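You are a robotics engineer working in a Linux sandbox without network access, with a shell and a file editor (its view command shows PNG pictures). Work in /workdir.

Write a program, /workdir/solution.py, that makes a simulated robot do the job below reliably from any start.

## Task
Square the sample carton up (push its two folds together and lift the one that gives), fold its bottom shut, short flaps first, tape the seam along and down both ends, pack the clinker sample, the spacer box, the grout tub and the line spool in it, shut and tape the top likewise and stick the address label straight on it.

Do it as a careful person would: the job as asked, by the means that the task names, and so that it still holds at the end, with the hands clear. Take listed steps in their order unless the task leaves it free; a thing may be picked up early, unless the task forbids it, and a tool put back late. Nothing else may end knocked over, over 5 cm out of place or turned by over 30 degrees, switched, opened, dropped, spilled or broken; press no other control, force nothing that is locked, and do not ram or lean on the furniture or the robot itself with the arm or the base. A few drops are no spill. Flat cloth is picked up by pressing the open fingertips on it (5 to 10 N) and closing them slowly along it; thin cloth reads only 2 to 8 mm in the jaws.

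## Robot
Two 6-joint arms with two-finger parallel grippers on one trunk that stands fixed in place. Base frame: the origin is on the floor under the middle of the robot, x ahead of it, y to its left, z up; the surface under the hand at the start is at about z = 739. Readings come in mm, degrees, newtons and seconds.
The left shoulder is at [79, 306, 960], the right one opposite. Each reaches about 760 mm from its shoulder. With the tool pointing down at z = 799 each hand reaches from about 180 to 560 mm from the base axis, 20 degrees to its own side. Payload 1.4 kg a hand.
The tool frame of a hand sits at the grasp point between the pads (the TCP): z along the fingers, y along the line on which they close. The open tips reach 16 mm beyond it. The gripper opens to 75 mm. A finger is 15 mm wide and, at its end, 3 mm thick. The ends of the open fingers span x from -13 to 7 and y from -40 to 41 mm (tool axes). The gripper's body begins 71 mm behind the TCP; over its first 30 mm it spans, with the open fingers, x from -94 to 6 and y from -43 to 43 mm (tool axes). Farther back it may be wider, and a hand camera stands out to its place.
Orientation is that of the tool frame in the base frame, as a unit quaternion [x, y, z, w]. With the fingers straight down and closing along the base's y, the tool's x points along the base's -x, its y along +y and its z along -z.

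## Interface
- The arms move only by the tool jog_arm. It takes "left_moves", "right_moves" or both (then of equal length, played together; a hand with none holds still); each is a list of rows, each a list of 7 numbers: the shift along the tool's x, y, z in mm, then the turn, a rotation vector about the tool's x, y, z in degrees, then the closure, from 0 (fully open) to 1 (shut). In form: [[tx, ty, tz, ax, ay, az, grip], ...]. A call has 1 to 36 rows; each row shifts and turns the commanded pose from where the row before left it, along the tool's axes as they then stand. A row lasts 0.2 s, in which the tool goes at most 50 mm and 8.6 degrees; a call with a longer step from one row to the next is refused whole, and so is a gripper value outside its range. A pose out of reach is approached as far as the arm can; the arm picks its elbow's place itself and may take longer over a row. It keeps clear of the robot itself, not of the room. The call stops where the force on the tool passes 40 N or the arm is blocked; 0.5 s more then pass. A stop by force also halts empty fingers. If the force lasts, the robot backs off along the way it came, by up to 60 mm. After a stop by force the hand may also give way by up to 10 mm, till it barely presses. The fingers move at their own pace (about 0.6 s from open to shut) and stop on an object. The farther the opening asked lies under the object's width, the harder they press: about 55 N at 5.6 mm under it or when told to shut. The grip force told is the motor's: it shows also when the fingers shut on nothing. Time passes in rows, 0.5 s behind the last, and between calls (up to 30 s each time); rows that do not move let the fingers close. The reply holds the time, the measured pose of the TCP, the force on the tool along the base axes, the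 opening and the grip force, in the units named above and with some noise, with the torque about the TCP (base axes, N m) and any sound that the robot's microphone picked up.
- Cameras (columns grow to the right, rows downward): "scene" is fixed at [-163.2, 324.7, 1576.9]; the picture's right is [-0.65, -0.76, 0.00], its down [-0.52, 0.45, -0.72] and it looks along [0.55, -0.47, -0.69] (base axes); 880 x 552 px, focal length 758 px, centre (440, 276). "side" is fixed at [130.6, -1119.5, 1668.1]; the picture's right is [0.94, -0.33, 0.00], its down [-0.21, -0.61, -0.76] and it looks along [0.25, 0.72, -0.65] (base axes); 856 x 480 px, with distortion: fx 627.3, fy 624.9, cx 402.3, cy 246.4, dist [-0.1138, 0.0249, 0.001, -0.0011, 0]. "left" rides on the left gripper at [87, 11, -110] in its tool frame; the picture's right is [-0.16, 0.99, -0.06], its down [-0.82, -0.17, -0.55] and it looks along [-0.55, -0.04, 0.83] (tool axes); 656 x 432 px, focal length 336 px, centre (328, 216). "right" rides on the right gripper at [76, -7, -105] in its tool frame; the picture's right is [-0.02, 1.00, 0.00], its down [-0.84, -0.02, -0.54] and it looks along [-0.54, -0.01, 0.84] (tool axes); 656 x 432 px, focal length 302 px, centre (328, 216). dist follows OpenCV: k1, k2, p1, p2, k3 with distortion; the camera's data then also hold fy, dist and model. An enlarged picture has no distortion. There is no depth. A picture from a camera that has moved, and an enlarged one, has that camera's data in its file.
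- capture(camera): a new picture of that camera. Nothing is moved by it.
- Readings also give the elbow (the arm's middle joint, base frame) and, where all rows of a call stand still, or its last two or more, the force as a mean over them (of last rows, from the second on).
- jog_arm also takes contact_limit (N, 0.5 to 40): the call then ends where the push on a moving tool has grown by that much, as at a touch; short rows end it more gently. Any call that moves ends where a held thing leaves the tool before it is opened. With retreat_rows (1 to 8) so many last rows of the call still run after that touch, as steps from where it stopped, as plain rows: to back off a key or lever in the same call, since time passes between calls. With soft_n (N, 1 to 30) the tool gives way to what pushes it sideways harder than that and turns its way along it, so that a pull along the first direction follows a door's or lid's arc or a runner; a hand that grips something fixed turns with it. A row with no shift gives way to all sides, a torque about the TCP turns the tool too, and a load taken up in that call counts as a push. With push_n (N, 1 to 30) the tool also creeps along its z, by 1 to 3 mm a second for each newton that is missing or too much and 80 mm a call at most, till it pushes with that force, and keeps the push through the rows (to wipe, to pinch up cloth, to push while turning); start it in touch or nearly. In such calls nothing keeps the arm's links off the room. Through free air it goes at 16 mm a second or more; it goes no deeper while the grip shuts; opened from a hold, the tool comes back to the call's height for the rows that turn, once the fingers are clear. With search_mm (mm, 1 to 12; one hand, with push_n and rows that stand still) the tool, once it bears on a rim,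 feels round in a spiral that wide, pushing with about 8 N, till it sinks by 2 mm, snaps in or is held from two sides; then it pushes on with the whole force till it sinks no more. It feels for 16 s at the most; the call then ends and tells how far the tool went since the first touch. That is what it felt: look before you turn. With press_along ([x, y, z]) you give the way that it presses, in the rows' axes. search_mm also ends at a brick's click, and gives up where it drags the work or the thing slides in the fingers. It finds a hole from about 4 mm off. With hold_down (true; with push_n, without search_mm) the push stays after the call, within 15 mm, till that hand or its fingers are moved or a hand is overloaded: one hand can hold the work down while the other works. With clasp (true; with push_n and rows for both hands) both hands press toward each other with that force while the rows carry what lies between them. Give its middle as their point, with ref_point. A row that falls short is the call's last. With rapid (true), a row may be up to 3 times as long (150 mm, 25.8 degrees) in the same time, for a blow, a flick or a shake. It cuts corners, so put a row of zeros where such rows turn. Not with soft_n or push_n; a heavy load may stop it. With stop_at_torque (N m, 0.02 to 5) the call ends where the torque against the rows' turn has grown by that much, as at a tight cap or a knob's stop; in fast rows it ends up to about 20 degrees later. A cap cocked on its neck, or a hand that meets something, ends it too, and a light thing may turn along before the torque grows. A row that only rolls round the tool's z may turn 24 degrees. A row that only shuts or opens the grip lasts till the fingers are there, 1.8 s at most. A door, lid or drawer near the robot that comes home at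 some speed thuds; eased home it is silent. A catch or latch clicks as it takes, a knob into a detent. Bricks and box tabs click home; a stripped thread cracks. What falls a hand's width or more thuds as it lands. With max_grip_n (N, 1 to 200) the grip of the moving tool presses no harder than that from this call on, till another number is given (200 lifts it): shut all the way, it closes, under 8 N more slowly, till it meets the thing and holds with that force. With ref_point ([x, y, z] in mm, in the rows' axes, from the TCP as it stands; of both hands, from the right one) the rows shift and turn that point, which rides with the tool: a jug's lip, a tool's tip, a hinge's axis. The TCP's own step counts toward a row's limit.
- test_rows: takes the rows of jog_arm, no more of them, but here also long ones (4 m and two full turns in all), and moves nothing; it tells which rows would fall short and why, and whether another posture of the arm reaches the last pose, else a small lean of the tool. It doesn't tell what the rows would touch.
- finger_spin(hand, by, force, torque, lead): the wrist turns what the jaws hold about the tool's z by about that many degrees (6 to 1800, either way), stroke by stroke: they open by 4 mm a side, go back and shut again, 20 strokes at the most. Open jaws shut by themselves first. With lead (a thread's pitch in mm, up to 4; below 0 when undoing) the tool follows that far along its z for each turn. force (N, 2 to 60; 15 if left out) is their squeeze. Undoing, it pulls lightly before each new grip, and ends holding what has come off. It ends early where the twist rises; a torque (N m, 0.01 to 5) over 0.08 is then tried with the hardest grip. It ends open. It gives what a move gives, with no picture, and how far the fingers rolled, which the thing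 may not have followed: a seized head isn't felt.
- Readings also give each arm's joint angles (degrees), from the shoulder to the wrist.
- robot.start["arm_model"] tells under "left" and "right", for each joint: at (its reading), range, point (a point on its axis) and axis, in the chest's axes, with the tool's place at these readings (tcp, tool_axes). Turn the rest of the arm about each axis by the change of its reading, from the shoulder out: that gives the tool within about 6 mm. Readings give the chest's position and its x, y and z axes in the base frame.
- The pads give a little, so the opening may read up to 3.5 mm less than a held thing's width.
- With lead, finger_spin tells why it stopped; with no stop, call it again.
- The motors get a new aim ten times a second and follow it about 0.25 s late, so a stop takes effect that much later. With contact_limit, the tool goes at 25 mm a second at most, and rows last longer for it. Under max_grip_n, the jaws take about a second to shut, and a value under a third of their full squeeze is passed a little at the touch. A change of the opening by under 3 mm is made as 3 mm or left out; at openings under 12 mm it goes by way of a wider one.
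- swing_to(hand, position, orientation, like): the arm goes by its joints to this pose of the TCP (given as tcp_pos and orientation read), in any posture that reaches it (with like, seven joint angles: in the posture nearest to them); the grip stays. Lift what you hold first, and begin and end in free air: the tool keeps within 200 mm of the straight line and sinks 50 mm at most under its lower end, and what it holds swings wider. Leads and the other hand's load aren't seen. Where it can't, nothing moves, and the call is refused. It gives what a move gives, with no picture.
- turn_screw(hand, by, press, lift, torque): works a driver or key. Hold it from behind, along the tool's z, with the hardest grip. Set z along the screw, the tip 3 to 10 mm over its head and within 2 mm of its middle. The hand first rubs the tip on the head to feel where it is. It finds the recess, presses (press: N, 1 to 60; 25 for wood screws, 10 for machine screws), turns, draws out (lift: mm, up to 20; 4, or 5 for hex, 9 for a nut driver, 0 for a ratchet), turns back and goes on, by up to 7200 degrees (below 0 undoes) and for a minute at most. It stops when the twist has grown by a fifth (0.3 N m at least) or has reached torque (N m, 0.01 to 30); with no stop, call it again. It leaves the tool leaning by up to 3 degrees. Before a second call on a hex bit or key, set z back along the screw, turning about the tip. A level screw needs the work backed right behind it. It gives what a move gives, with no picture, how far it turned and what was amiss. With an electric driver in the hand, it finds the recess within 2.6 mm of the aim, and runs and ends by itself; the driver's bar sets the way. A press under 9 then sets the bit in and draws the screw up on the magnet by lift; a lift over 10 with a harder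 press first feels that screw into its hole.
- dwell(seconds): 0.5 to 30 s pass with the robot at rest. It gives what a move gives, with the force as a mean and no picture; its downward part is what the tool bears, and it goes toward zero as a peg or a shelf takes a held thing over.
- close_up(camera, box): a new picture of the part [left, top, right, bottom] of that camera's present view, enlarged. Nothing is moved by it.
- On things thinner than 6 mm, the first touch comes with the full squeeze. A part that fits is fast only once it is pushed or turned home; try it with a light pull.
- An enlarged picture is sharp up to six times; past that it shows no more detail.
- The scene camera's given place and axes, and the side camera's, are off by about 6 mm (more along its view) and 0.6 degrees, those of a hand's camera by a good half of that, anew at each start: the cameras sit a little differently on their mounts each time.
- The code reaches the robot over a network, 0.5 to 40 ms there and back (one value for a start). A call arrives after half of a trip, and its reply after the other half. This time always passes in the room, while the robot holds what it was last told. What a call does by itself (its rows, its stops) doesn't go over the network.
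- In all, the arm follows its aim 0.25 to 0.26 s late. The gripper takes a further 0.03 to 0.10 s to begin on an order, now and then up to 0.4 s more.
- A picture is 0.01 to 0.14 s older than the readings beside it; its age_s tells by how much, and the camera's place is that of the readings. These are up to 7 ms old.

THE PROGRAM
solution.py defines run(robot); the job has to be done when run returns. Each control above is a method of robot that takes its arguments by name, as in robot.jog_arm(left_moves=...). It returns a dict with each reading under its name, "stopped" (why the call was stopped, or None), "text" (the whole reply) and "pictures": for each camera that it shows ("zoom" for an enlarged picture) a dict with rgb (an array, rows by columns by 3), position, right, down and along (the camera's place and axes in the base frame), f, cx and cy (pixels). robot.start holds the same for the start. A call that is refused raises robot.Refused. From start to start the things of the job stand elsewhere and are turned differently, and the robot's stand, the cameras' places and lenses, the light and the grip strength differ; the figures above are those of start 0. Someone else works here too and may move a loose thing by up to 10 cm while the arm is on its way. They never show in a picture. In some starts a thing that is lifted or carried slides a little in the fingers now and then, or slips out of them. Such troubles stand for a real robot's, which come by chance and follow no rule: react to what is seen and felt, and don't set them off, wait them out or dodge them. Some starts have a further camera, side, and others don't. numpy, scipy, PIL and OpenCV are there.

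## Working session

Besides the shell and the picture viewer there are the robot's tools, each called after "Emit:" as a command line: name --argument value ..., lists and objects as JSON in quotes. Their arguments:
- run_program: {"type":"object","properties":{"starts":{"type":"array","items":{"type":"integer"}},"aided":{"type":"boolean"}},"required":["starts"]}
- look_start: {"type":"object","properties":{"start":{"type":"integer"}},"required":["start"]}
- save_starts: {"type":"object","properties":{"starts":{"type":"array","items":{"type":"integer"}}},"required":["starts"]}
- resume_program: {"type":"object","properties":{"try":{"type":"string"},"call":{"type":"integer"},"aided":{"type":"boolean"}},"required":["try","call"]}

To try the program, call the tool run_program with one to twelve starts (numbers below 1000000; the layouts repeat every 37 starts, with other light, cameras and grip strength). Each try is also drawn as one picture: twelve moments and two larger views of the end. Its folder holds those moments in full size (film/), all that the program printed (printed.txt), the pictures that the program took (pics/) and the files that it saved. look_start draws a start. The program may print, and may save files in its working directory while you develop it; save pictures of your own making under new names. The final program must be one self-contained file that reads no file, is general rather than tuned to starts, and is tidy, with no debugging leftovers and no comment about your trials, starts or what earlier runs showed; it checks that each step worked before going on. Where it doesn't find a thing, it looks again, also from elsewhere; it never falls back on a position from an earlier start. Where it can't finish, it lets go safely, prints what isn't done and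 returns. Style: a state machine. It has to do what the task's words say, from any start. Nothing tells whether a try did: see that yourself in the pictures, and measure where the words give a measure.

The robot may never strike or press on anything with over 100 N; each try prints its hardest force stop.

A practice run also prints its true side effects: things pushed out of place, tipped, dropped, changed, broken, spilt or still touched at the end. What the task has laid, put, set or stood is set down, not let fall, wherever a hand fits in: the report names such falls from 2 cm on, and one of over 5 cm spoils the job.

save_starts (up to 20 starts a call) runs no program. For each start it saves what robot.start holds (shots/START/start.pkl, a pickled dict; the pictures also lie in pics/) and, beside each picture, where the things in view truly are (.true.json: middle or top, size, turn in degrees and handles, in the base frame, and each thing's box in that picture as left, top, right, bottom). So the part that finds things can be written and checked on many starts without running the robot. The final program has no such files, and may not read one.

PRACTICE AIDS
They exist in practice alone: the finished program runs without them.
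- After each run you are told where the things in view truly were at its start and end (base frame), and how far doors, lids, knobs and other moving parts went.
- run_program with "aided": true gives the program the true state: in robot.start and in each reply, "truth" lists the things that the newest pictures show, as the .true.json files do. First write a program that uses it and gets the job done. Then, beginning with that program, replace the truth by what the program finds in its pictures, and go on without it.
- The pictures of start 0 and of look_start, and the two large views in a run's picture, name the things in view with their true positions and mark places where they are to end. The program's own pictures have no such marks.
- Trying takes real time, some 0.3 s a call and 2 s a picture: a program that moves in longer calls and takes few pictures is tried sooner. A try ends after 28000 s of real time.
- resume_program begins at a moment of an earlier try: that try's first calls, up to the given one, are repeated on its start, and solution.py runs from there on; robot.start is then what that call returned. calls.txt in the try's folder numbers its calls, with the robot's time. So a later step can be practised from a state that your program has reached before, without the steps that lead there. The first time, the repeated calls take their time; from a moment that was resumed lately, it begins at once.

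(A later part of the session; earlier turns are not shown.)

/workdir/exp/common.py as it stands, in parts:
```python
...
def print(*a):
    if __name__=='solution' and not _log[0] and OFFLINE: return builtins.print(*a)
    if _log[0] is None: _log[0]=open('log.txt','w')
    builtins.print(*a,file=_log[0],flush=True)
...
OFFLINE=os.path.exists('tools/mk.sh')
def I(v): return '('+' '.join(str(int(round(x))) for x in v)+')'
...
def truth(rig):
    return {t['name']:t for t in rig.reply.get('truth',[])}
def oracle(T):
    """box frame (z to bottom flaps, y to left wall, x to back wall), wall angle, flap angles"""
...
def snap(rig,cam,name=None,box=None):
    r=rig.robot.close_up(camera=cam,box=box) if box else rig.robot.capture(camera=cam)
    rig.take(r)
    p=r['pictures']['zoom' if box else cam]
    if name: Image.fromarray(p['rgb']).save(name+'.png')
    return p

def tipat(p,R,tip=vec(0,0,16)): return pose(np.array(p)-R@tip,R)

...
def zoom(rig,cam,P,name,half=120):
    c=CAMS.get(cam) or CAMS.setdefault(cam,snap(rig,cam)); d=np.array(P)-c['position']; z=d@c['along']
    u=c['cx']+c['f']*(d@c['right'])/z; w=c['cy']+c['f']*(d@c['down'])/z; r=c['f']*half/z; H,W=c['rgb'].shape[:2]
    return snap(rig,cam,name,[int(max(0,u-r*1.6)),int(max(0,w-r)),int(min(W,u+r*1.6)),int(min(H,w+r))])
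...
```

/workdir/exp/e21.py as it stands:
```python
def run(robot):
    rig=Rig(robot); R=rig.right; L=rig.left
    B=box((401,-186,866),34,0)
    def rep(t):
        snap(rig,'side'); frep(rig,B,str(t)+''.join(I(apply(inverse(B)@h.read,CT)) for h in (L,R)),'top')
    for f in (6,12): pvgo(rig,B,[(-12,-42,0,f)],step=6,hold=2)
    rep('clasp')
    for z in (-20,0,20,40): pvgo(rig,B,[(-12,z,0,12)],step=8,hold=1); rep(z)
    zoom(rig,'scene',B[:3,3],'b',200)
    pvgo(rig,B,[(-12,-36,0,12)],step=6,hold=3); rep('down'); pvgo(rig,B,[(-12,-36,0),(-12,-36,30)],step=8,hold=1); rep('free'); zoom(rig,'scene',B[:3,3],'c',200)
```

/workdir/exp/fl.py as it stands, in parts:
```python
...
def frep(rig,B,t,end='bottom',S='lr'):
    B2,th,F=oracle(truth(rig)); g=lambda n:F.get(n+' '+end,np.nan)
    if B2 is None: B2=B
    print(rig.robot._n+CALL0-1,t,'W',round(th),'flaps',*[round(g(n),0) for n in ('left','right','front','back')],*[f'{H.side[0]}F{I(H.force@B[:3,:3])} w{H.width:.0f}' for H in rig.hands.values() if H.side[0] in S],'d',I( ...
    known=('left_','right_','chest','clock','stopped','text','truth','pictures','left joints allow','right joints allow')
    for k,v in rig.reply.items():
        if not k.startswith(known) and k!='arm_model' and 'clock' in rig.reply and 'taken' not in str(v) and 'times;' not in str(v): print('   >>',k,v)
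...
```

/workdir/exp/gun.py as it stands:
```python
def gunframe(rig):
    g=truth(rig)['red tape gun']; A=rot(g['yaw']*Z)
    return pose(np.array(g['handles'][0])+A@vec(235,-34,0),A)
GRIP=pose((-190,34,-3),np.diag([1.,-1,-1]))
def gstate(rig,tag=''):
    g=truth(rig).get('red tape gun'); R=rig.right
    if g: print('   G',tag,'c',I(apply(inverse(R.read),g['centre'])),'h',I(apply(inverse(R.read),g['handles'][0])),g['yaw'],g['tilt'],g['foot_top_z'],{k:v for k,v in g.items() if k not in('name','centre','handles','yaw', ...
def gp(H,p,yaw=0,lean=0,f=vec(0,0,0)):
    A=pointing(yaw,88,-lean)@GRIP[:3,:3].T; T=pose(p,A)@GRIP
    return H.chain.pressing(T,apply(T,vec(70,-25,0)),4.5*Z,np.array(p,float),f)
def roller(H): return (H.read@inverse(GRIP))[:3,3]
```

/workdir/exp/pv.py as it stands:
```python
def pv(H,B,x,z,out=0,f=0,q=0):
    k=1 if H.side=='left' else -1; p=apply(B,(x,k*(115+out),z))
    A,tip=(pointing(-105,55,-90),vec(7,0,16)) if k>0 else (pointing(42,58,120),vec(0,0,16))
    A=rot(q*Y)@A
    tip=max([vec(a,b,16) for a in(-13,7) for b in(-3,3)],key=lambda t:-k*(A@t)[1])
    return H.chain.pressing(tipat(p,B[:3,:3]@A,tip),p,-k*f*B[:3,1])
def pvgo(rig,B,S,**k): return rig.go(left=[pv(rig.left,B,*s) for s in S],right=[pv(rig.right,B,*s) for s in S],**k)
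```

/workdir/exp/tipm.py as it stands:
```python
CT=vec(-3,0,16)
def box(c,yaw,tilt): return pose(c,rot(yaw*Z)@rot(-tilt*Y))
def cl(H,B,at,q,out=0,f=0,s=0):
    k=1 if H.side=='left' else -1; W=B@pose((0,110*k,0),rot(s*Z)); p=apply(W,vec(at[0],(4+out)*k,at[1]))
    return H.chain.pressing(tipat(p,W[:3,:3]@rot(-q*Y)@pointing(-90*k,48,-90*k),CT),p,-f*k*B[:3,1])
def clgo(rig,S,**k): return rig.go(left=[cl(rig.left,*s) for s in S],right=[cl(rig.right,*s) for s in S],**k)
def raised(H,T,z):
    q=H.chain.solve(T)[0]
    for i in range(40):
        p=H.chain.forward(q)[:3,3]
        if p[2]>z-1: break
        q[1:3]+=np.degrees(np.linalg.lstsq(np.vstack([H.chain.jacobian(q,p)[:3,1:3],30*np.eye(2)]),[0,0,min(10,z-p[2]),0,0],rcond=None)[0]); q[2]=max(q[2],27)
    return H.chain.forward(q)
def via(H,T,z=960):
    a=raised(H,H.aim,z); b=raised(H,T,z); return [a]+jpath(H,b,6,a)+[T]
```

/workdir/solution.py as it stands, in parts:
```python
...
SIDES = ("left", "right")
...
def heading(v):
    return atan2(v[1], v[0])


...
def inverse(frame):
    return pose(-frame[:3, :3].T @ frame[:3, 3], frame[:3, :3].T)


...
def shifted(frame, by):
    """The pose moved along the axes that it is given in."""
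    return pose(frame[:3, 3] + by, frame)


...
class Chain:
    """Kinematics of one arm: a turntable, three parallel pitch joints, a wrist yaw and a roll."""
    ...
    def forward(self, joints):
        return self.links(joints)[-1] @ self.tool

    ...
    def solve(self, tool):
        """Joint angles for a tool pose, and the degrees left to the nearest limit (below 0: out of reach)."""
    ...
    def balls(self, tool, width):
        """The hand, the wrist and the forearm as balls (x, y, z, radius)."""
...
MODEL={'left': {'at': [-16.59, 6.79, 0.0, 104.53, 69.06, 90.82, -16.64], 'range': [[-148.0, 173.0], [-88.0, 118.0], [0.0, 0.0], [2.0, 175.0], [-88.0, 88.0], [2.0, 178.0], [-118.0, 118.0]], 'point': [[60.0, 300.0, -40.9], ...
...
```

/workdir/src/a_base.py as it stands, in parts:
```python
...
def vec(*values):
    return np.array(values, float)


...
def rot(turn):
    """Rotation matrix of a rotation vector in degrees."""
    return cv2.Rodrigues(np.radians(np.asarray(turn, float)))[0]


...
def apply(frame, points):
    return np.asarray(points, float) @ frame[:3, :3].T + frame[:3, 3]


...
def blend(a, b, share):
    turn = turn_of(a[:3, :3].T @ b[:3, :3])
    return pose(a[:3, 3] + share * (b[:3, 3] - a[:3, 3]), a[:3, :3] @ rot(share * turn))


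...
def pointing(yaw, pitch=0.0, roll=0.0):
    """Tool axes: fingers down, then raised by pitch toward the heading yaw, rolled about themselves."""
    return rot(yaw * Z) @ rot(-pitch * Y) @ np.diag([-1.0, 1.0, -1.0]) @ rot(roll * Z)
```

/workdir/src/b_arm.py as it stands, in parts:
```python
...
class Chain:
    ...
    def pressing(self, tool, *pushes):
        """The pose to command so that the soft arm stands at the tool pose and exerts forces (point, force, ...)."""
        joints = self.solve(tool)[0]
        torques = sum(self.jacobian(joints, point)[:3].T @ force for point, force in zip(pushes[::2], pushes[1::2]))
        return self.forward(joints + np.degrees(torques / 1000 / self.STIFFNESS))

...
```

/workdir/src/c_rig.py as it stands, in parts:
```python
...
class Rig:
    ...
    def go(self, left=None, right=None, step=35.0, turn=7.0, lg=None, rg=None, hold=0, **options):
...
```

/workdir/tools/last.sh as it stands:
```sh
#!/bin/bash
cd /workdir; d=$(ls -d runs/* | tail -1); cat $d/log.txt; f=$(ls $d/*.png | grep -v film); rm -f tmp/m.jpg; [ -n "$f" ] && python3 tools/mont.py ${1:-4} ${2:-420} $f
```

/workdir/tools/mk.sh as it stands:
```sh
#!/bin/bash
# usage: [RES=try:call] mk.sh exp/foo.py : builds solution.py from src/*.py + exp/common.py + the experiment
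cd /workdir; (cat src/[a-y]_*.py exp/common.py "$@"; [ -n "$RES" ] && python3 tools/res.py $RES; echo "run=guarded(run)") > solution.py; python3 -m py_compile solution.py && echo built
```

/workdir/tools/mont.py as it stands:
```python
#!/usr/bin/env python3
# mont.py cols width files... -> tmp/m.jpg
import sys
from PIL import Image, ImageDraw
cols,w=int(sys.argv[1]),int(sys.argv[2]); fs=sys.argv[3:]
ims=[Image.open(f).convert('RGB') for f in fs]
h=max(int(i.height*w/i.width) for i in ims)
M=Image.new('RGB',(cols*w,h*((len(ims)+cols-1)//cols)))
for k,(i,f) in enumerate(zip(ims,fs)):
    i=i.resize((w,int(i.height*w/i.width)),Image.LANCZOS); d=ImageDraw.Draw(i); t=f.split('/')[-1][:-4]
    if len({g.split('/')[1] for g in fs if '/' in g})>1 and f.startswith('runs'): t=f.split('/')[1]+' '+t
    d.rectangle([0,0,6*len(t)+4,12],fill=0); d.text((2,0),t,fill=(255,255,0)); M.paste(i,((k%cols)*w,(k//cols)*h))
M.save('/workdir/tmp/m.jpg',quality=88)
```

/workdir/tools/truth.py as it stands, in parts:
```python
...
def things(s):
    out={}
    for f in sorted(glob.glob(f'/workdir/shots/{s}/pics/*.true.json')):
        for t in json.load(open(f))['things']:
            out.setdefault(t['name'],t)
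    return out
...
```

Emit:
resume_program --try "044_start4" --call 319 --aided true

```text
start 4: the program ran to its end; ended at 426 s after 26 calls; force stops 0; side effects: none; picture: runs/045_start4/film.png
truly, at the start (base frame, mm): sample carton middle [358.0, -124.0, 737.0], turned -82.0 degrees; clinker sample middle [323.0, 127.0, 747.0], turned -91.0 degrees; sample carton inside top [314.0, -130.0, 818.0], turned -82.0 degrees; spacer box middle [471.0, 233.0, 753.0], turned 93.0 degrees; grout tub middle [590.0, 248.0, 753.0], turned -60.0 degrees; line spool middle [436.0, 146.0, 752.0], turned -93.0 degrees; address label middle [537.0, 104.0, 810.0], turned -95.0 degrees; sample carton left bottom flap middle [268.0, -107.0, 743.0], turned to 0.0 degrees (shut 90.0, open 0.0); sample carton left wall middle [354.0, -94.0, 743.0], turned to 2.0 degrees (shut 90.0, open 0.0); sample carton front bottom flap middle [268.0, -137.0, 737.0], turned to 0.0 degrees (shut 90.0, open 0.0); sample carton left top flap middle [441.0, -82.0, 743.0], turned to 0.0 degrees (shut 90.0, open 0.0); sample carton front top flap middle [449.0, -112.0, 737.0], turned to 0.0 degrees (shut 90.0, open 0.0); sample carton back bottom flap middle [290.0, -295.0, 746.0], turned to 0.0 degrees (shut 90.0, open 0.0); sample carton back wall middle [380.0, -283.0, 746.0], turned to 178.0 degrees (shut 90.0, open 0.0); sample carton right bottom flap middle [298.0, -325.0, 739.0], turned to -0.0 degrees (shut 90.0, open 0.0); sample carton right wall middle [385.0, -313.0, 739.0], turned to 2.0 degrees (shut 90.0, open 0.0)
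truly, at the end (base frame, mm): sample carton middle [335.0, -236.0, 866.0], turned -49.0 degrees; clinker sample middle [323.0, 127.0, 747.0], turned -91.0 degrees; sample carton inside top [397.0, -183.0, 911.0], turned -49.0 degrees; spacer box middle [471.0, 233.0, 753.0], turned 93.0 degrees; grout tub middle [590.0, 248.0, 753.0], turned -60.0 degrees; line spool middle [428.0, 117.0, 761.0], turned -54.0 degrees; address label middle [537.0, 105.0, 810.0], turned -96.0 degrees; sample carton left wall middle [326.0, -99.0, 866.0], turned to 88.2 degrees (shut 90.0, open 0.0); sample carton right wall middle [472.0, -269.0, 866.0], turned to 88.2 degrees (shut 90.0, open 0.0); sample carton left top flap middle [326.0, -100.0, 779.0], turned to 0.2 degrees (shut 90.0, open 0.0); sample carton right top flap middle [472.0, -269.0, 779.0], turned to 0.3 degrees (shut 90.0, open 0.0); sample carton right bottom flap middle [446.0, -238.0, 913.0], turned to 89.9 degrees (shut 90.0, open 0.0); sample carton left bottom flap middle [352.0, -131.0, 913.0], turned to 89.9 degrees (shut 90.0, open 0.0); sample carton front top flap middle [336.0, -235.0, 775.0], turned to 1.2 degrees (shut 90.0, open 0.0); sample carton front bottom flap middle [366.0, -209.0, 917.0], turned to 90.2 degrees (shut 90.0, open 0.0); red tape gun middle [518.0, -492.0, 764.0], turned 41.0 degrees
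truly, parts that move: sample carton left bottom flap turns from 90 (shut) to 0 (open) degrees: 0 at the start, 0 to 90 on the way, 89.9 at the end; sample carton left wall turns from 90 (shut) to 0 (open) degrees: 2 at the start, 2 to 88.2 on the way, 88.2 at the end; sample carton front bottom flap turns from 90 (shut) to 0 (open) degrees: 0 at the start, 0 to 90.2 on the way, 90.2 at the end; sample carton left top flap turns from 90 (shut) to 0 (open) degrees: 0 at the start, 0 to 0.2 on the way, 0.2 at the end; sample carton front top flap turns from 90 (shut) to 0 (open) degrees: 0 at the start, 0 to 1.7 on the way, 1.2 at the end; sample carton back bottom flap turns from 90 (shut) to 0 (open) degrees: 0 at the start, 0 to 90.3 on the way, 90.2 at the end; sample carton back wall turns from 90 (shut) to 0 (open) degrees: 178 at the start, 91.8 to 178 on the way, 91.8 at the end; sample carton right bottom flap turns from 90 (shut) to 0 (open) degrees: -0 at the start, -0 to 90 on the way, 89.9 at the end
```

```bash
cd /workdir && tools/last.sh 3 520
```

```text
324 clasp(-21 113 -37)(-6 -117 -43) W 88 flaps 0.0 0.0 1.0 nan lF(0 11 0) w0 rF(0 -10 0) w0 d (-4 2 1) (0 0 3)
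327 -20(-22 114 -19)(-7 -116 -25) W 88 flaps 0.0 0.0 1.0 nan lF(0 10 -2) w0 rF(0 -10 -1) w0 d (-3 3 3) (2 0 5)
330 0(-22 115 1)(-7 -115 -4) W 88 flaps 0.0 0.0 nan nan lF(-1 10 -1) w0 rF(0 -9 0) w0 d (-3 4 5) (3 0 5)
333 20(-23 115 19)(-6 -115 17) W 88 flaps 0.0 0.0 nan nan lF(0 10 -2) w0 rF(2 -12 -2) w0 d (-3 5 12) (3 5 5)
336 40(-23 115 40)(-6 -115 35) W 88 flaps 0.0 0.0 nan nan lF(0 10 -1) w0 rF(1 -9 -2) w0 d (-2 6 13) (3 6 6)
341 down(-29 110 -21)(-5 -119 -36) W 88 flaps 0.0 0.0 1.0 nan lF(-1 11 1) w0 rF(1 -11 0) w0 d (-2 0 2) (1 0 7)
344 free(-22 148 -41)(-5 -151 -37) W 88 flaps 0.0 0.0 1.0 nan lF(0 0 -1) w0 rF(-1 2 1) w0 d (-1 3 0) (0 0 7)
```

```bash
cd /workdir && cat > exp/e22.py <<'E'
def run(robot):
    rig=Rig(robot); R=rig.right; L=rig.left
    B=box((397,-183,866),41,0)
    for name,A in (('vert',pointing(20,0,0)),('+x20',pointing(20,20,0)),('+x45',pointing(20,45,0)),('-x30',pointing(90,30,180)),('y30',pointing(20,30,90)),('y8',pointing(20,8,90))):
        def t(d,z,f=0):
            p=B[:3,3]+vec(0,0,54.5+z)+rot(20*Z)@vec(d,0,0); return R.chain.pressing(tipat(p,A,CT),p,-f*Z)
        rig.go(right=via(R,t(0,25),965),rg=1); rig.go(right=t(0,0,4),step=8); rig.go(right=t(0,0,12),step=8,hold=2); o=[]
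        for d in (35,-10):
            rig.go(right=t(d,0,12),step=6,hold=2); F=R.force@rot(20*Z); snap(rig,'side'); B2=oracle(truth(rig))[0]
            o+=[np.round(F,1),I((apply(R.read,CT)-B[:3,3])@rot(20*Z)),I((B2[:3,3]-B[:3,3])@rot(20*Z))]
        print(name,*o)
        rig.go(right=[t(0,0),t(0,25)],step=12)
        if not OFFLINE: B=B2
E
RES=45:344 tools/mk.sh exp/sq.py exp/tipm.py exp/gun.py exp/fl.py exp/pv.py exp/e22.py && python3 tools/dry.py 45:344 2>&1| grep -v flaps | tail -7
```

```text
built
vert [ 0.9 -0.8 -0.1] (36 0 25) (-33 -10 -125) [ 0.9 -0.8 -0.1] (-9 0 30) (-33 -10 -125)
+x20 [ 0.9 -0.8 -0.1] (3 0 21) (-33 -10 -125) [ 0.9 -0.8 -0.1] (-42 0 25) (-33 -10 -125)
+x45 [ 0.9 -0.8 -0.1] (-31 1 -6) (-33 -10 -125) [ 0.9 -0.8 -0.1] (-75 1 -2) (-33 -10 -125)
-x30 [ 0.9 -0.8 -0.1] (13 -16 11) (-33 -10 -125) [ 0.9 -0.8 -0.1] (-30 -16 16) (-33 -10 -125)
y30 [ 0.9 -0.8 -0.1] (-22 -2 2) (-33 -10 -125) [ 0.9 -0.8 -0.1] (-65 -1 7) (-33 -10 -125)
y8 [ 0.9 -0.8 -0.1] (9 -6 21) (-33 -10 -125) [ 0.9 -0.8 -0.1] (-36 -6 26) (-33 -10 -125)
dry ok
```

Emit:
resume_program --try "045_start4" --call 344 --aided true

```text
start 4: the program ran to its end; ended at 508 s after 84 calls; force stops 0; side effects: none; picture: runs/046_start4/film.png
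truly, at the start (base frame, mm): sample carton middle [358.0, -124.0, 737.0], turned -82.0 degrees; clinker sample middle [323.0, 127.0, 747.0], turned -91.0 degrees; sample carton inside top [314.0, -130.0, 818.0], turned -82.0 degrees; spacer box middle [471.0, 233.0, 753.0], turned 93.0 degrees; grout tub middle [590.0, 248.0, 753.0], turned -60.0 degrees; line spool middle [436.0, 146.0, 752.0], turned -93.0 degrees; address label middle [537.0, 104.0, 810.0], turned -95.0 degrees; sample carton left bottom flap middle [268.0, -107.0, 743.0], turned to 0.0 degrees (shut 90.0, open 0.0); sample carton left wall middle [354.0, -94.0, 743.0], turned to 2.0 degrees (shut 90.0, open 0.0); sample carton front bottom flap middle [268.0, -137.0, 737.0], turned to 0.0 degrees (shut 90.0, open 0.0); sample carton left top flap middle [441.0, -82.0, 743.0], turned to 0.0 degrees (shut 90.0, open 0.0); sample carton front top flap middle [449.0, -112.0, 737.0], turned to 0.0 degrees (shut 90.0, open 0.0); sample carton back bottom flap middle [290.0, -295.0, 746.0], turned to 0.0 degrees (shut 90.0, open 0.0); sample carton back wall middle [380.0, -283.0, 746.0], turned to 178.0 degrees (shut 90.0, open 0.0); sample carton right bottom flap middle [298.0, -325.0, 739.0], turned to -0.0 degrees (shut 90.0, open 0.0); sample carton right wall middle [385.0, -313.0, 739.0], turned to 2.0 degrees (shut 90.0, open 0.0)
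truly, at the end (base frame, mm): sample carton middle [356.0, -221.0, 866.0], turned -49.0 degrees; clinker sample middle [323.0, 127.0, 747.0], turned -91.0 degrees; sample carton inside top [418.0, -168.0, 911.0], turned -49.0 degrees; spacer box middle [471.0, 233.0, 753.0], turned 93.0 degrees; grout tub middle [590.0, 248.0, 753.0], turned -60.0 degrees; line spool middle [428.0, 117.0, 761.0], turned -54.0 degrees; address label middle [537.0, 105.0, 810.0], turned -96.0 degrees; sample carton front bottom flap middle [387.0, -195.0, 917.0], turned to 90.3 degrees (shut 90.0, open 0.0); sample carton back bottom flap middle [452.0, -144.0, 917.0], turned to 90.2 degrees (shut 90.0, open 0.0); sample carton left wall middle [346.0, -85.0, 866.0], turned to 88.2 degrees (shut 90.0, open 0.0); sample carton left top flap middle [346.0, -85.0, 779.0], turned to 0.2 degrees (shut 90.0, open 0.0); sample carton left bottom flap middle [372.0, -117.0, 913.0], turned to 90.0 degrees (shut 90.0, open 0.0); sample carton right bottom flap middle [467.0, -222.0, 913.0], turned to 90.0 degrees (shut 90.0, open 0.0); sample carton back wall middle [483.0, -118.0, 866.0], turned to 91.8 degrees (shut 90.0, open 0.0); sample carton right wall middle [493.0, -254.0, 866.0], turned to 88.2 degrees (shut 90.0, open 0.0); sample carton front top flap middle [359.0, -219.0, 775.0], turned to 5.5 degrees (shut 90.0, open 0.0)
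truly, parts that move: sample carton left bottom flap turns from 90 (shut) to 0 (open) degrees: 0 at the start, 0 to 90 on the way, 90 at the end; sample carton left wall turns from 90 (shut) to 0 (open) degrees: 2 at the start, 2 to 88.2 on the way, 88.2 at the end; sample carton front bottom flap turns from 90 (shut) to 0 (open) degrees: 0 at the start, 0 to 90.3 on the way, 90.3 at the end; sample carton left top flap turns from 90 (shut) to 0 (open) degrees: 0 at the start, 0 to 0.2 on the way, 0.2 at the end; sample carton front top flap turns from 90 (shut) to 0 (open) degrees: 0 at the start, -5.1 to 17.2 on the way, 5.5 at the end; sample carton back bottom flap turns from 90 (shut) to 0 (open) degrees: 0 at the start, 0 to 90.3 on the way, 90.2 at the end; sample carton back wall turns from 90 (shut) to 0 (open) degrees: 178 at the start, 91.8 to 178 on the way, 91.8 at the end; sample carton right bottom flap turns from 90 (shut) to 0 (open) degrees: -0 at the start, -0 to 90 on the way, 90 at the end
```

```bash
cd /workdir && tools/last.sh 3 520
```

```text
vert [-4.9  0.7  9.5] (11 4 51) (9 1 0) [ 2.7 -0.4 10.8] (2 1 52) (1 -2 0)
+x20 [-4.6  0.9 15.7] (2 4 52) (9 3 0) [ 1.8 -0.1 12.4] (-7 1 54) (1 0 0)
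+x45 [-2.5  0.  13.8] (31 6 54) (25 7 -1) [2.7 1.1 9.8] (-4 5 54) (-4 -4 -2)
-x30 [-4.4  0.3 13.3] (16 5 54) (32 13 1) [ 2.2 -0.3 12.2] (-3 -3 55) (16 6 2)
y30 [-6.8  0.2 16.2] (12 7 49) (23 9 -2) [ 2.  -0.2  9.9] (-9 0 50) (5 2 0)
y8 [-4.3  0.2 12.3] (7 3 51) (17 6 0) [ 1.6 -0.5 10.5] (-5 -2 51) (7 2 1)
```

```bash
cd /workdir
cat > exp/pv.py <<'E'
def pv(H,B,x,z,out=0,f=0,roll=0,h=None,P=65):
    k=1 if H.side=='left' else -1; yaw=heading(B[:3,0])
    hd=yaw-90*k if k>0 else min(yaw+90,72)
    if k>0: P=P-max(0,yaw)*.3
    A=pointing(hd,P,0); n=-k*B[:3,1]
    T=tipat(apply(B,(0,k*114,-42)),A,CT); q=H.chain.solve(T)[0]; q[5]=0; A=H.chain.forward(q)[:3,:3]@rot(-k*roll*Z)
    d=max((A@vec(a,b,0))@n for a in(-10,10) for b in(-3,3)); p=apply(B,(x,k*(114+out+d),z))
    return H.chain.pressing(tipat(p,A,CT),p,f*n+Z*(f>6))
def pvgo(rig,S,**k): return rig.go(left=[pv(rig.left,*s) for s in S],right=[pv(rig.right,*s) for s in S],**k)
E
cat > tmp/h.py <<'E'
import sys; sys.path.insert(0,'.')
from solution import *
import builtins; P=builtins.print
class H: pass
Hs=[H(),H()]
for h,s in zip(Hs,SIDES): h.side=s; h.chain=Chain(MODEL[s],vec(0,0,960))
for yaw in (42,20,-5,-15):
  B=box((430,-185,866),yaw,0)
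  for h in Hs:
    o=[]
    for r in (-110,-90,-45,0,45,90,110):
        T=pv(h,B,0,-42,roll=r); q,s=h.chain.solve(T); b=h.chain.balls(T,0); y=apply(inverse(B),b[:,:3]); k=np.hypot(y[:,0],y[:,2]+42); m=(k>30)&(k<150)
        o+=[f'{r}: s{min(s,h.chain.solve(shifted(T,60*Z))[1]):.0f} z{(b[:,2]-b[:,3]).min()-735:.0f} w{(np.abs(y[m,1])-114-b[m,3]).min():.0f};']
    P(yaw,h.side,I(q),*o)
E
tools/mk.sh exp/sq.py exp/tipm.py exp/gun.py exp/fl.py exp/pv.py exp/e21.py; python3 tmp/h.py
```

```text
built
42 left (50 30 133 -35 91 106) -110: s12 z81 w31; -90: s32 z86 w21; -45: s51 z83 w4; 0: s52 z82 w1; 45: s49 z82 w3; 90: s32 z86 w9; 110: s12 z85 w24;
42 right (-20 54 94 37 25 98) -110: s6 z56 w-32; -90: s23 z48 w-19; -45: s23 z65 w8; 0: s23 z83 w14; 45: s23 z46 w13; 90: s23 z34 w5; 110: s20 z34 w-1;
20 left (34 39 126 -39 60 105) -110: s10 z86 w23; -90: s31 z85 w9; -45: s48 z74 w4; 0: s53 z67 w4; 45: s54 z83 w7; 90: s33 z76 w29; 110: s13 z60 w36;
20 right (-26 51 101 44 26 98) -110: s6 z50 w0; -90: s23 z48 w4; -45: s23 z76 w18; 0: s23 z76 w33; 45: s24 z40 w33; 90: s24 z34 w18; 110: s20 z37 w10;
-5 left (24 55 94 -5 31 103) -110: s9 z83 w10; -90: s29 z73 w8; -45: s32 z48 w6; 0: s31 z69 w7; 45: s30 z82 w23; 90: s29 z44 w40; 110: s15 z38 w45;
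-5 right (-30 46 112 47 28 96) -110: s6 z48 w5; -90: s24 z50 w6; -45: s24 z83 w22; 0: s24 z67 w38; 45: s25 z38 w55; 90: s26 z34 w39; 110: s22 z39 w35;
-15 left (23 65 71 26 26 101) -110: s7 z75 w8; -90: s26 z57 w7; -45: s26 z51 w6; 0: s25 z83 w9; 45: s25 z64 w30; 90: s24 z38 w45; 110: s17 z34 w56;
-15 right (-32 44 117 46 28 95) -110: s6 z48 w6; -90: s24 z51 w6; -45: s24 z83 w10; 0: s25 z65 w33; 45: s26 z38 w55; 90: s26 z35 w55; 110: s23 z39 w41;
```

```bash
cd /workdir && cat > exp/e21.py <<'E'
def run(robot):
    rig=Rig(robot); R=rig.right; L=rig.left
    B=box((401,-186,866),34,0)
    def rep(t):
        snap(rig,'side'); frep(rig,B,str(t)+''.join(I(apply(inverse(B)@h.read,CT)) for h in (L,R)),'top')
    rig.go(left=via(L,pv(L,B,0,-20,40),1000),lg=1); rig.go(right=via(R,pv(R,B,0,-20,40),930),rg=1)
    pvgo(rig,[(B,0,-20,0,0),(B,0,-20,0,5)],step=8,hold=2); rep('clasp')
    B2=box((430,-185,866),-5,0)
    pvgo(rig,[(blend(B,B2,s/8),0,-20,0,5) for s in range(9)],step=12,turn=5,hold=2); B=B2; rep('turned')
    pvgo(rig,[(B,0,-20,0,0),(B,0,-20,25,0)]+[(B,0,-40,25,0,r) for r in (-30,-60,-90)],step=12); rep('open')
    if not OFFLINE: B=oracle(truth(rig))[0]
    pvgo(rig,[(B,0,-40,0,0,-90),(B,0,-40,0,8,-90)],step=8,hold=2); rep('clasp')
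    pvgo(rig,[(B,0,15,0,8,-90)],step=10); rep('lift')
    for r in (-90,-30,30): pvgo(rig,[(B,0,15,0,8,r+d) for d in range(10,61,10)],step=12,turn=8); rep(r+150)
    zoom(rig,'scene',B[:3,3],'b',200)
    pvgo(rig,[(B,0,-38,0,8,90)],step=8,hold=2); rep('down'); pvgo(rig,[(B,0,-38,0,0,90),(B,0,-38,30,0,90)],step=8,hold=1); rep('free'); zoom(rig,'scene',B[:3,3],'c',200)
E
RES=44:312 tools/mk.sh exp/sq.py exp/tipm.py exp/gun.py exp/fl.py exp/pv.py exp/e21.py && python3 tools/dry.py 44:312 2>&1| grep -v flaps | tail -7; sed -n '311,316p' runs/044_start4/calls.txt | cut -c1-80
```

```text
built
dry ok
311 396.5 s jog_arm
312 396.5 s capture
313 396.6 s test_rows
314 400.9 s jog_arm
315 400.9 s capture
316 401.1 s test_rows
```

Emit:
resume_program --try "044_start4" --call 312 --aided true

```text
start 4: the program ran to its end; ended at 438 s after 37 calls; force stops 0; side effects: parcel label feed is still touched; picture: runs/047_start4/film.png
truly, at the start (base frame, mm): sample carton middle [358.0, -124.0, 737.0], turned -82.0 degrees; clinker sample middle [323.0, 127.0, 747.0], turned -91.0 degrees; sample carton inside top [314.0, -130.0, 818.0], turned -82.0 degrees; spacer box middle [471.0, 233.0, 753.0], turned 93.0 degrees; grout tub middle [590.0, 248.0, 753.0], turned -60.0 degrees; line spool middle [436.0, 146.0, 752.0], turned -93.0 degrees; address label middle [537.0, 104.0, 810.0], turned -95.0 degrees; sample carton left bottom flap middle [268.0, -107.0, 743.0], turned to 0.0 degrees (shut 90.0, open 0.0); sample carton left wall middle [354.0, -94.0, 743.0], turned to 2.0 degrees (shut 90.0, open 0.0); sample carton front bottom flap middle [268.0, -137.0, 737.0], turned to 0.0 degrees (shut 90.0, open 0.0); sample carton left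 top flap middle [441.0, -82.0, 743.0], turned to 0.0 degrees (shut 90.0, open 0.0); sample carton front top flap middle [449.0, -112.0, 737.0], turned to 0.0 degrees (shut 90.0, open 0.0); sample carton back bottom flap middle [290.0, -295.0, 746.0], turned to 0.0 degrees (shut 90.0, open 0.0); sample carton back wall middle [380.0, -283.0, 746.0], turned to 178.0 degrees (shut 90.0, open 0.0); sample carton right bottom flap middle [298.0, -325.0, 739.0], turned to -0.0 degrees (shut 90.0, open 0.0); sample carton right wall middle [385.0, -313.0, 739.0], turned to 2.0 degrees (shut 90.0, open 0.0)
truly, at the end (base frame, mm): sample carton middle [705.0, -122.0, 887.0], turned -74.0 degrees; clinker sample middle [323.0, 127.0, 747.0], turned -91.0 degrees; sample carton inside top [679.0, -129.0, 798.0], turned -74.0 degrees; spacer box middle [471.0, 233.0, 753.0], turned 93.0 degrees; grout tub middle [590.0, 248.0, 753.0], turned -60.0 degrees; line spool middle [428.0, 117.0, 761.0], turned -54.0 degrees; address label middle [537.0, 104.0, 810.0], turned -95.0 degrees; sample carton left top flap middle [560.0, -50.0, 892.0], turned to 1.4 degrees (shut 90.0, open 0.0); sample carton back top flap middle [533.0, -176.0, 837.0], turned to 0.9 degrees (shut 90.0, open 0.0); red tape gun middle [518.0, -492.0, 764.0], turned 41.0 degrees; sample carton left wall middle [619.0, -33.0, 830.0], turned to 88.2 degrees (shut 90.0, open 0.0); label feeder middle [563.0, 102.0, 772.0], turned -95.0 degrees; sample carton back wall middle [594.0, -158.0, 772.0], turned to 91.8 degrees (shut 90.0, open 0.0); sample carton right top flap middle [620.0, -264.0, 892.0], turned to 0.3 degrees (shut 90.0, open 0.0); sample carton left bottom flap middle [663.0, -63.0, 797.0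], turned to 90.0 degrees (shut 90.0, open 0.0); sample carton back bottom flap middle [656.0, -141.0, 765.0], turned to 90.2 degrees (shut 90.0, open 0.0)
truly, parts that move: sample carton left bottom flap turns from 90 (shut) to 0 (open) degrees: 0 at the start, 0 to 90 on the way, 90 at the end; sample carton left wall turns from 90 (shut) to 0 (open) degrees: 2 at the start, 2 to 88.2 on the way, 88.2 at the end; sample carton front bottom flap turns from 90 (shut) to 0 (open) degrees: 0 at the start, 0 to 90.2 on the way, 90.2 at the end; sample carton left top flap turns from 90 (shut) to 0 (open) degrees: 0 at the start, 0 to 4.1 on the way, 1.4 at the end; sample carton front top flap turns from 90 (shut) to 0 (open) degrees: 0 at the start, 0 to 1.7 on the way, 1.2 at the end; sample carton back bottom flap turns from 90 (shut) to 0 (open) degrees: 0 at the start, 0 to 90.3 on the way, 90.2 at the end; sample carton back wall turns from 90 (shut) to 0 (open) degrees: 178 at the start, 91.8 to 178 on the way, 91.8 at the end; sample carton right bottom flap turns from 90 (shut) to 0 (open) degrees: -0 at the start, -0 to 90 on the way, 90 at the end
```

```bash
cd /workdir && tools/last.sh 3 520
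```

```text
319 clasp(0 116 -16)(-1 -119 -22) W 88 flaps 0.0 0.0 nan nan lF(0 5 1) w0 rF(0 -5 0) w0 d (-2 1 0) (0 0 0)
322 turned(-2 114 -18)(0 -116 -20) W 88 flaps 0.0 0.0 nan nan lF(-2 5 0) w0 rF(1 -5 -1) w0 d (2 1 0) (0 0 2)
325 open(-32 154 -71)(-1 -145 -41) W 88 flaps 0.0 0.0 1.0 nan lF(-7 1 0) w0 rF(1 0 1) w0 d (2 1 0) (0 0 2)
328 clasp(-38 121 -67)(-4 -103 -30) W 88 flaps 3.0 0.0 1.0 0.0 lF(-5 7 -3) w0 rF(1 -4 0) w0 d (14 15 1) (0 0 10)
331 lift(-5 112 18)(1 -113 21) W 88 flaps 4.0 0.0 1.0 nan lF(-1 9 0) w0 rF(-1 -7 0) w0 d (84 -1 28) (2 32 2)
334 60(-10 90 42)(-7 -92 33) W 88 flaps 1.0 0.0 1.0 1.0 lF(-2 0 0) w0 rF(-2 2 0) w0 d (214 56 -36) (-22 134 9)
337 120(-11 92 37)(-6 -99 26) W 88 flaps 1.0 0.0 1.0 1.0 lF(-2 1 0) w0 rF(-1 1 0) w0 d (214 56 -36) (-22 134 9)
340 180(-10 96 33)(-8 -101 19) W 88 flaps 1.0 0.0 1.0 1.0 lF(1 0 -1) w0 rF(0 -1 0) w0 d (214 56 -36) (-22 134 9)
345 down(-10 97 -19)(-8 -101 -30) W 88 flaps 1.0 0.0 1.0 1.0 lF(-1 0 1) w0 rF(0 0 0) w0 d (214 56 -36) (-22 134 9)
348 free(-8 134 -37)(-2 -147 -35) W 88 flaps 1.0 0.0 nan 1.0 lF(2 -5 -3) w0 rF(0 1 0) w0 d (214 56 -36) (-22 134 9)
```

```bash
cd /workdir && python3 - <<'E'
import sys; sys.path.insert(0,'tools')
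import truth as T, collections
c=collections.Counter()
for s in range(37):
    th=T.things(s); c.update(k for k in th if not k.startswith('sample carton '))
print(c)
for s in range(37):
    th=T.things(s)
    for k in th:
        if c[k] and c[k]<37 and not k.startswith('sample'): print(s,{a:b for a,b in th[k].items() if a!='box'}); c[k]=0
E
sed -i 's/box((430,-185,866),-5,0)/box((400,-225,866),3,0)/; s/for r in (-30,-60,-90)/for r in (30,60,90)/; s/,-90)/,+90)/g; s/for r in (-90,-30,30)/for r in (90,30,-30)/; s/r+d/r-d/; s/,90)\],step=8/,-90)],step=8/g; s/0,0,90),(B/0,0,-90),(B/' exp/e21.py; tail -8 exp/e21.py; RES=44:312 tools/mk.sh exp/sq.py exp/tipm.py exp/gun.py exp/fl.py exp/pv.py exp/e21.py && python3 tools/dry.py 44:312 2>&1| grep -v flaps | tail -7
```

```text
Counter({'clinker sample': 37, 'spacer box': 37, 'grout tub': 37, 'line spool': 37, 'address label': 37, 'sample carton': 32, 'crayon pack': 19, 'label feeder': 8})
0 {'name': 'crayon pack', 'centre': [484.0, 227.0, 750.0], 'size': [150.0, 60.0, 22.0], 'yaw': -27.0, 'tilt': 0, 'foot_top_z': [739.0, 761.0]}
1 {'name': 'label feeder', 'centre': [604.0, 219.0, 773.0], 'size': [120.0, 118.0, 75.0], 'yaw': -94.0, 'tilt': 0, 'foot_top_z': [735.0, 810.0]}
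    pvgo(rig,[(blend(B,B2,s/8),0,-20,0,5) for s in range(9)],step=12,turn=5,hold=2); B=B2; rep('turned')
    pvgo(rig,[(B,0,-20,0,0),(B,0,-20,25,0)]+[(B,0,-40,25,0,r) for r in (30,60,90)],step=12); rep('open')
    if not OFFLINE: B=oracle(truth(rig))[0]
    pvgo(rig,[(B,0,-40,0,0,+90),(B,0,-40,0,8,+90)],step=8,hold=2); rep('clasp')
    pvgo(rig,[(B,0,15,0,8,+90)],step=10); rep('lift')
    for r in (90,30,-30): pvgo(rig,[(B,0,15,0,8,r-d) for d in range(10,61,10)],step=12,turn=8); rep(r+150)
    zoom(rig,'scene',B[:3,3],'b',200)
    pvgo(rig,[(B,0,-38,0,8,-90)],step=8,hold=2); rep('down'); pvgo(rig,[(B,0,-38,0,0,-90),(B,0,-38,30,0,-90)],step=8,hold=1); rep('free'); zoom(rig,'scene',B[:3,3],'c',200)
built
dry ok
```

Emit:
resume_program --try "044_start4" --call 312 --aided true

```text
start 4: the program ran to its end; ended at 438 s after 37 calls; force stops 0; side effects: none; picture: runs/048_start4/film.png
truly, at the start (base frame, mm): sample carton middle [358.0, -124.0, 737.0], turned -82.0 degrees; clinker sample middle [323.0, 127.0, 747.0], turned -91.0 degrees; sample carton inside top [314.0, -130.0, 818.0], turned -82.0 degrees; spacer box middle [471.0, 233.0, 753.0], turned 93.0 degrees; grout tub middle [590.0, 248.0, 753.0], turned -60.0 degrees; line spool middle [436.0, 146.0, 752.0], turned -93.0 degrees; address label middle [537.0, 104.0, 810.0], turned -95.0 degrees; sample carton left bottom flap middle [268.0, -107.0, 743.0], turned to 0.0 degrees (shut 90.0, open 0.0); sample carton left wall middle [354.0, -94.0, 743.0], turned to 2.0 degrees (shut 90.0, open 0.0); sample carton front bottom flap middle [268.0, -137.0, 737.0], turned to 0.0 degrees (shut 90.0, open 0.0); sample carton left top flap middle [441.0, -82.0, 743.0],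 turned to 0.0 degrees (shut 90.0, open 0.0); sample carton front top flap middle [449.0, -112.0, 737.0], turned to 0.0 degrees (shut 90.0, open 0.0); sample carton back bottom flap middle [290.0, -295.0, 746.0], turned to 0.0 degrees (shut 90.0, open 0.0); sample carton back wall middle [380.0, -283.0, 746.0], turned to 178.0 degrees (shut 90.0, open 0.0); sample carton right bottom flap middle [298.0, -325.0, 739.0], turned to -0.0 degrees (shut 90.0, open 0.0); sample carton right wall middle [385.0, -313.0, 739.0], turned to 2.0 degrees (shut 90.0, open 0.0)
truly, at the end (base frame, mm): sample carton middle [362.0, -226.0, 866.0], turned -85.0 degrees; clinker sample middle [323.0, 127.0, 747.0], turned -91.0 degrees; sample carton inside top [443.0, -219.0, 911.0], turned -85.0 degrees; spacer box middle [471.0, 233.0, 753.0], turned 93.0 degrees; grout tub middle [590.0, 248.0, 753.0], turned -60.0 degrees; line spool middle [428.0, 117.0, 761.0], turned -54.0 degrees; address label middle [537.0, 105.0, 810.0], turned -96.0 degrees; sample carton right wall middle [453.0, -333.0, 866.0], turned to 88.2 degrees (shut 90.0, open 0.0); sample carton left wall middle [434.0, -110.0, 866.0], turned to 88.2 degrees (shut 90.0, open 0.0); sample carton right top flap middle [453.0, -333.0, 779.0], turned to 0.3 degrees (shut 90.0, open 0.0); sample carton left top flap middle [434.0, -110.0, 779.0], turned to 0.1 degrees (shut 90.0, open 0.0); sample carton right bottom flap middle [451.0, -293.0, 913.0], turned to 89.9 degrees (shut 90.0, open 0.0); sample carton left bottom flap middle [436.0, -151.0, 913.0], turned to 89.9 degrees (shut 90.0, open 0.0); red tape gun middle [518.0, -492.0, 764.0], turned 41.0 degrees; sample carton back wall middle [525.0, -217.0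, 866.0], turned to 91.8 degrees (shut 90.0, open 0.0); sample carton back bottom flap middle [485.0, -221.0, 917.0], turned to 90.2 degrees (shut 90.0, open 0.0)
truly, parts that move: sample carton left bottom flap turns from 90 (shut) to 0 (open) degrees: 0 at the start, 0 to 90 on the way, 89.9 at the end; sample carton left wall turns from 90 (shut) to 0 (open) degrees: 2 at the start, 2 to 88.2 on the way, 88.2 at the end; sample carton front bottom flap turns from 90 (shut) to 0 (open) degrees: 0 at the start, 0 to 90.2 on the way, 90.2 at the end; sample carton left top flap turns from 90 (shut) to 0 (open) degrees: 0 at the start, 0 to 0.2 on the way, 0.1 at the end; sample carton front top flap turns from 90 (shut) to 0 (open) degrees: 0 at the start, 0 to 1.7 on the way, 1.3 at the end; sample carton back bottom flap turns from 90 (shut) to 0 (open) degrees: 0 at the start, 0 to 90.3 on the way, 90.2 at the end; sample carton back wall turns from 90 (shut) to 0 (open) degrees: 178 at the start, 91.8 to 178 on the way, 91.8 at the end; sample carton right bottom flap turns from 90 (shut) to 0 (open) degrees: -0 at the start, -0 to 90 on the way, 89.9 at the end
```

```bash
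cd /workdir && tools/last.sh 3 520
```

```text
319 clasp(1 115 -14)(-1 -119 -21) W 88 flaps 0.0 0.0 nan nan lF(0 5 0) w0 rF(0 -4 0) w0 d (-2 1 0) (0 0 0)
322 turned(0 116 -16)(1 -117 -18) W 88 flaps 0.0 0.0 1.0 nan lF(-2 6 1) w0 rF(0 -4 0) w0 d (57 2 0) (0 0 2)
325 open(-1 138 -37)(-1 -141 -41) W 88 flaps 0.0 0.0 1.0 nan lF(3 -1 -1) w0 rF(-1 1 0) w0 d (57 2 0) (0 0 2)
328 clasp(-5 111 -30)(0 -117 -37) W 88 flaps 0.0 0.0 nan nan lF(-1 7 0) w0 rF(1 -8 -1) w0 d (0 -1 0) (0 0 6)
331 lift(-6 112 22)(0 -116 15) W 88 flaps 0.0 0.0 nan nan lF(0 7 -1) w0 rF(-1 -8 -1) w0 d (-6 -1 1) (0 0 7)
334 240(2 113 23)(0 -117 21) W 88 flaps 0.0 0.0 nan nan lF(2 6 0) w0 rF(-3 -6 1) w0 d (-12 1 0) (0 0 1)
337 180(5 113 26)(-3 -115 19) W 88 flaps 0.0 0.0 nan nan lF(1 6 0) w0 rF(-3 -3 1) w0 d (-10 1 0) (0 0 -2)
340 120(4 111 28)(-2 -115 16) W 88 flaps 0.0 0.0 nan nan lF(3 6 0) w0 rF(3 -10 0) w0 d (-13 -1 0) (0 0 0)
345 down(6 109 -18)(0 -116 -32) W 88 flaps 0.0 0.0 nan nan lF(0 7 1) w0 rF(0 -7 0) w0 d (-13 -3 1) (1 0 0)
348 free(0 146 -38)(0 -146 -36) W 88 flaps 0.0 0.0 nan nan lF(0 -1 -2) w0 rF(-1 1 0) w0 d (-14 -1 0) (0 0 0)
```

```bash
cd /workdir
cat > exp/e23.py <<'E'
def vv(H,B,x,z,q,out=0,f=0,inw=27):
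    k=1 if H.side=='left' else -1; p=apply(B,(x,k*(114+out),z)); A=B[:3,:3]@rot(-q*Y)@pointing(-90*k,inw,-90*k)
    s=np.sign(A[:,1]@B[:3,1])*k
    return H.chain.pressing(tipat(p,A,vec(-3,37.5*s,16)),p,-k*f*B[:3,1]+Z*(f>4)*.7)
def vgo(rig,S,**k): return rig.go(left=[vv(rig.left,*s) for s in S],right=[vv(rig.right,*s) for s in S],**k)
def run(robot):
    rig=Rig(robot); R=rig.right; L=rig.left
    B=box((443,-221.5,866),5,0)
    def rep(t):
        snap(rig,'side'); frep(rig,B,str(t)+''.join(I(apply(inverse(B)@h.read,CT)) for h in (L,R)),'top')
    rig.go(left=via(L,vv(L,B,-80,20,65,25),1000),lg=0); rig.go(right=via(R,vv(R,B,-80,20,65,25),900),rg=0)
    vgo(rig,[(B,-66,10,65,15),(B,-66,10,65),(B,-66,10,65,0,6)],step=8,hold=2); rep('clasp'); snap(rig,'left','a'); snap(rig,'right','b')
    E=vec(84,0,-130.5)
    for lo in (0,30,60):
        S=[]
        for a in range(lo+6,lo+31,6):
            p=E+rot(a*Y)@(vec(-66,0,10)-E); S+=[(B,-66+a*.8,p[2],max(65-a,8),0,6)]
        vgo(rig,S,step=10,turn=6); rep(lo+30)
    zoom(rig,'scene',B[:3,3],'c',200)
    vgo(rig,[(B,6,p[2],8),(B,6,p[2],8,20),(B,6,p[2]+50,8,20)],step=8); rep('free')
E
RES=48:348 tools/mk.sh exp/sq.py exp/tipm.py exp/gun.py exp/fl.py exp/e23.py && python3 tools/dry.py 48:348 2>&1| grep -v flaps | tail -7
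```

```text
built
    ~~~^^^^^^^^^^^^^^^^^^^^^^
  File "/workdir/solution.py", line 466, in vgo
    def vgo(rig,S,**k): return rig.go(left=[vv(rig.left,*s) for s in S],right=[vv(rig.right,*s) for s in S],**k)
                               ~~~~~~^^^^^^^^^^^^^^^^^^^^^^^^^^^^^^^^^^^^^^^^^^^^^^^^^^^^^^^^^^^^^^^^^^^^^^^^^^^
  File "/workdir/solution.py", line 270, in go
    raise Trouble(f"the {s} hand cannot reach {tool[:3, 3].round()} {joints.round()} {spare:.1f}")
solution.Trouble: the left hand cannot reach [ 409. -169.  988.] [46. 57. 26. 63. 75. 51.] -0.2
```

```bash
cd /workdir && sed -i 's/A=B\[:3,:3\]@rot(-q\*Y)/q=max(q,35) if k>0 else q; A=B[:3,:3]@rot(-q*Y)/' exp/e23.py; RES=48:348 tools/mk.sh exp/sq.py exp/tipm.py exp/gun.py exp/fl.py exp/e23.py && python3 tools/dry.py 48:348 2>&1| grep -v flaps | tail -3
```

```text
built
dry ok
```

Emit:
resume_program --try "048_start4" --call 348 --aided true

```text
start 4: the program ran to its end; ended at 461 s after 23 calls; force stops 0; side effects: none; picture: runs/049_start4/film.png
truly, at the start (base frame, mm): sample carton middle [358.0, -124.0, 737.0], turned -82.0 degrees; clinker sample middle [323.0, 127.0, 747.0], turned -91.0 degrees; sample carton inside top [314.0, -130.0, 818.0], turned -82.0 degrees; spacer box middle [471.0, 233.0, 753.0], turned 93.0 degrees; grout tub middle [590.0, 248.0, 753.0], turned -60.0 degrees; line spool middle [436.0, 146.0, 752.0], turned -93.0 degrees; address label middle [537.0, 104.0, 810.0], turned -95.0 degrees; sample carton left bottom flap middle [268.0, -107.0, 743.0], turned to 0.0 degrees (shut 90.0, open 0.0); sample carton left wall middle [354.0, -94.0, 743.0], turned to 2.0 degrees (shut 90.0, open 0.0); sample carton front bottom flap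 middle [268.0, -137.0, 737.0], turned to 0.0 degrees (shut 90.0, open 0.0); sample carton left top flap middle [441.0, -82.0, 743.0], turned to 0.0 degrees (shut 90.0, open 0.0); sample carton front top flap middle [449.0, -112.0, 737.0], turned to 0.0 degrees (shut 90.0, open 0.0); sample carton back bottom flap middle [290.0, -295.0, 746.0], turned to 0.0 degrees (shut 90.0, open 0.0); sample carton back wall middle [380.0, -283.0, 746.0], turned to 178.0 degrees (shut 90.0, open 0.0); sample carton right bottom flap middle [298.0, -325.0, 739.0], turned to -0.0 degrees (shut 90.0, open 0.0); sample carton right wall middle [385.0, -313.0, 739.0], turned to 2.0 degrees (shut 90.0, open 0.0)
truly, at the end (base frame, mm): sample carton middle [370.0, -139.0, 866.0], turned -111.0 degrees; clinker sample middle [323.0, 127.0, 747.0], turned -91.0 degrees; sample carton inside top [446.0, -169.0, 911.0], turned -111.0 degrees; spacer box middle [471.0, 233.0, 753.0], turned 93.0 degrees; grout tub middle [590.0, 248.0, 753.0], turned -60.0 degrees; line spool middle [428.0, 117.0, 761.0], turned -54.0 degrees; address label middle [537.0, 105.0, 810.0], turned -96.0 degrees; sample carton front bottom flap middle [408.0, -154.0, 917.0], turned to 90.1 degrees (shut 90.0, open 0.0); sample carton left bottom flap middle [470.0, -104.0, 913.0], turned to 89.9 degrees (shut 90.0, open 0.0); sample carton back bottom flap middle [483.0, -188.0, 917.0], turned to 90.2 degrees (shut 90.0, open 0.0); sample carton right bottom flap middle [421.0, -238.0, 913.0], turned to 89.9 degrees (shut 90.0, open 0.0); sample carton right wall middle [405.0, -275.0, 866.0], turned to 88.2 degrees (shut 90.0, open 0.0); sample carton left wall middle [486.0, -67.0, 866.0], turned to 88.2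 degrees (shut 90.0, open 0.0); sample carton back wall middle [521.0, -203.0, 866.0], turned to 91.8 degrees (shut 90.0, open 0.0); sample carton front top flap middle [371.0, -139.0, 775.0], turned to 0.6 degrees (shut 90.0, open 0.0); sample carton left top flap middle [486.0, -67.0, 779.0], turned to 0.1 degrees (shut 90.0, open 0.0)
truly, parts that move: sample carton left bottom flap turns from 90 (shut) to 0 (open) degrees: 0 at the start, 0 to 90 on the way, 89.9 at the end; sample carton left wall turns from 90 (shut) to 0 (open) degrees: 2 at the start, 2 to 88.2 on the way, 88.2 at the end; sample carton front bottom flap turns from 90 (shut) to 0 (open) degrees: 0 at the start, 0 to 90.2 on the way, 90.1 at the end; sample carton left top flap turns from 90 (shut) to 0 (open) degrees: 0 at the start, 0 to 0.2 on the way, 0.1 at the end; sample carton front top flap turns from 90 (shut) to 0 (open) degrees: 0 at the start, 0 to 1.7 on the way, 0.6 at the end; sample carton back bottom flap turns from 90 (shut) to 0 (open) degrees: 0 at the start, 0 to 90.3 on the way, 90.2 at the end; sample carton back wall turns from 90 (shut) to 0 (open) degrees: 178 at the start, 91.8 to 178 on the way, 91.8 at the end; sample carton right bottom flap turns from 90 (shut) to 0 (open) degrees: -0 at the start, -0 to 90 on the way, 89.9 at the end
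```

```bash
cd /workdir && tools/last.sh 3 520
```

```text
355 clasp(-95 46 47)(-93 -53 20) W 88 flaps nan 0.0 1.0 nan lF(0 1 -1) w75 rF(1 -1 -1) w75 d (2 50 0) (0 0 -26)
360 30(-61 40 116)(-63 -51 88) W 88 flaps 0.0 0.0 1.0 nan lF(-2 4 -1) w75 rF(-2 -1 -1) w75 d (6 50 0) (0 0 -26)
363 60(-36 41 118)(-27 -50 99) W 88 flaps 0.0 0.0 1.0 nan lF(-1 1 -1) w75 rF(-1 0 -2) w75 d (6 50 0) (0 0 -26)
366 90(-12 35 80)(-2 -49 50) W 88 flaps 0.0 0.0 1.0 nan lF(0 -3 1) w75 rF(-1 0 0) w75 d (7 50 0) (0 0 -26)
371 free(-5 99 79)(4 -99 87) W 88 flaps 0.0 nan 1.0 nan lF(0 0 -1) w75 rF(-3 3 -1) w75 d (7 50 0) (0 0 -26)
```

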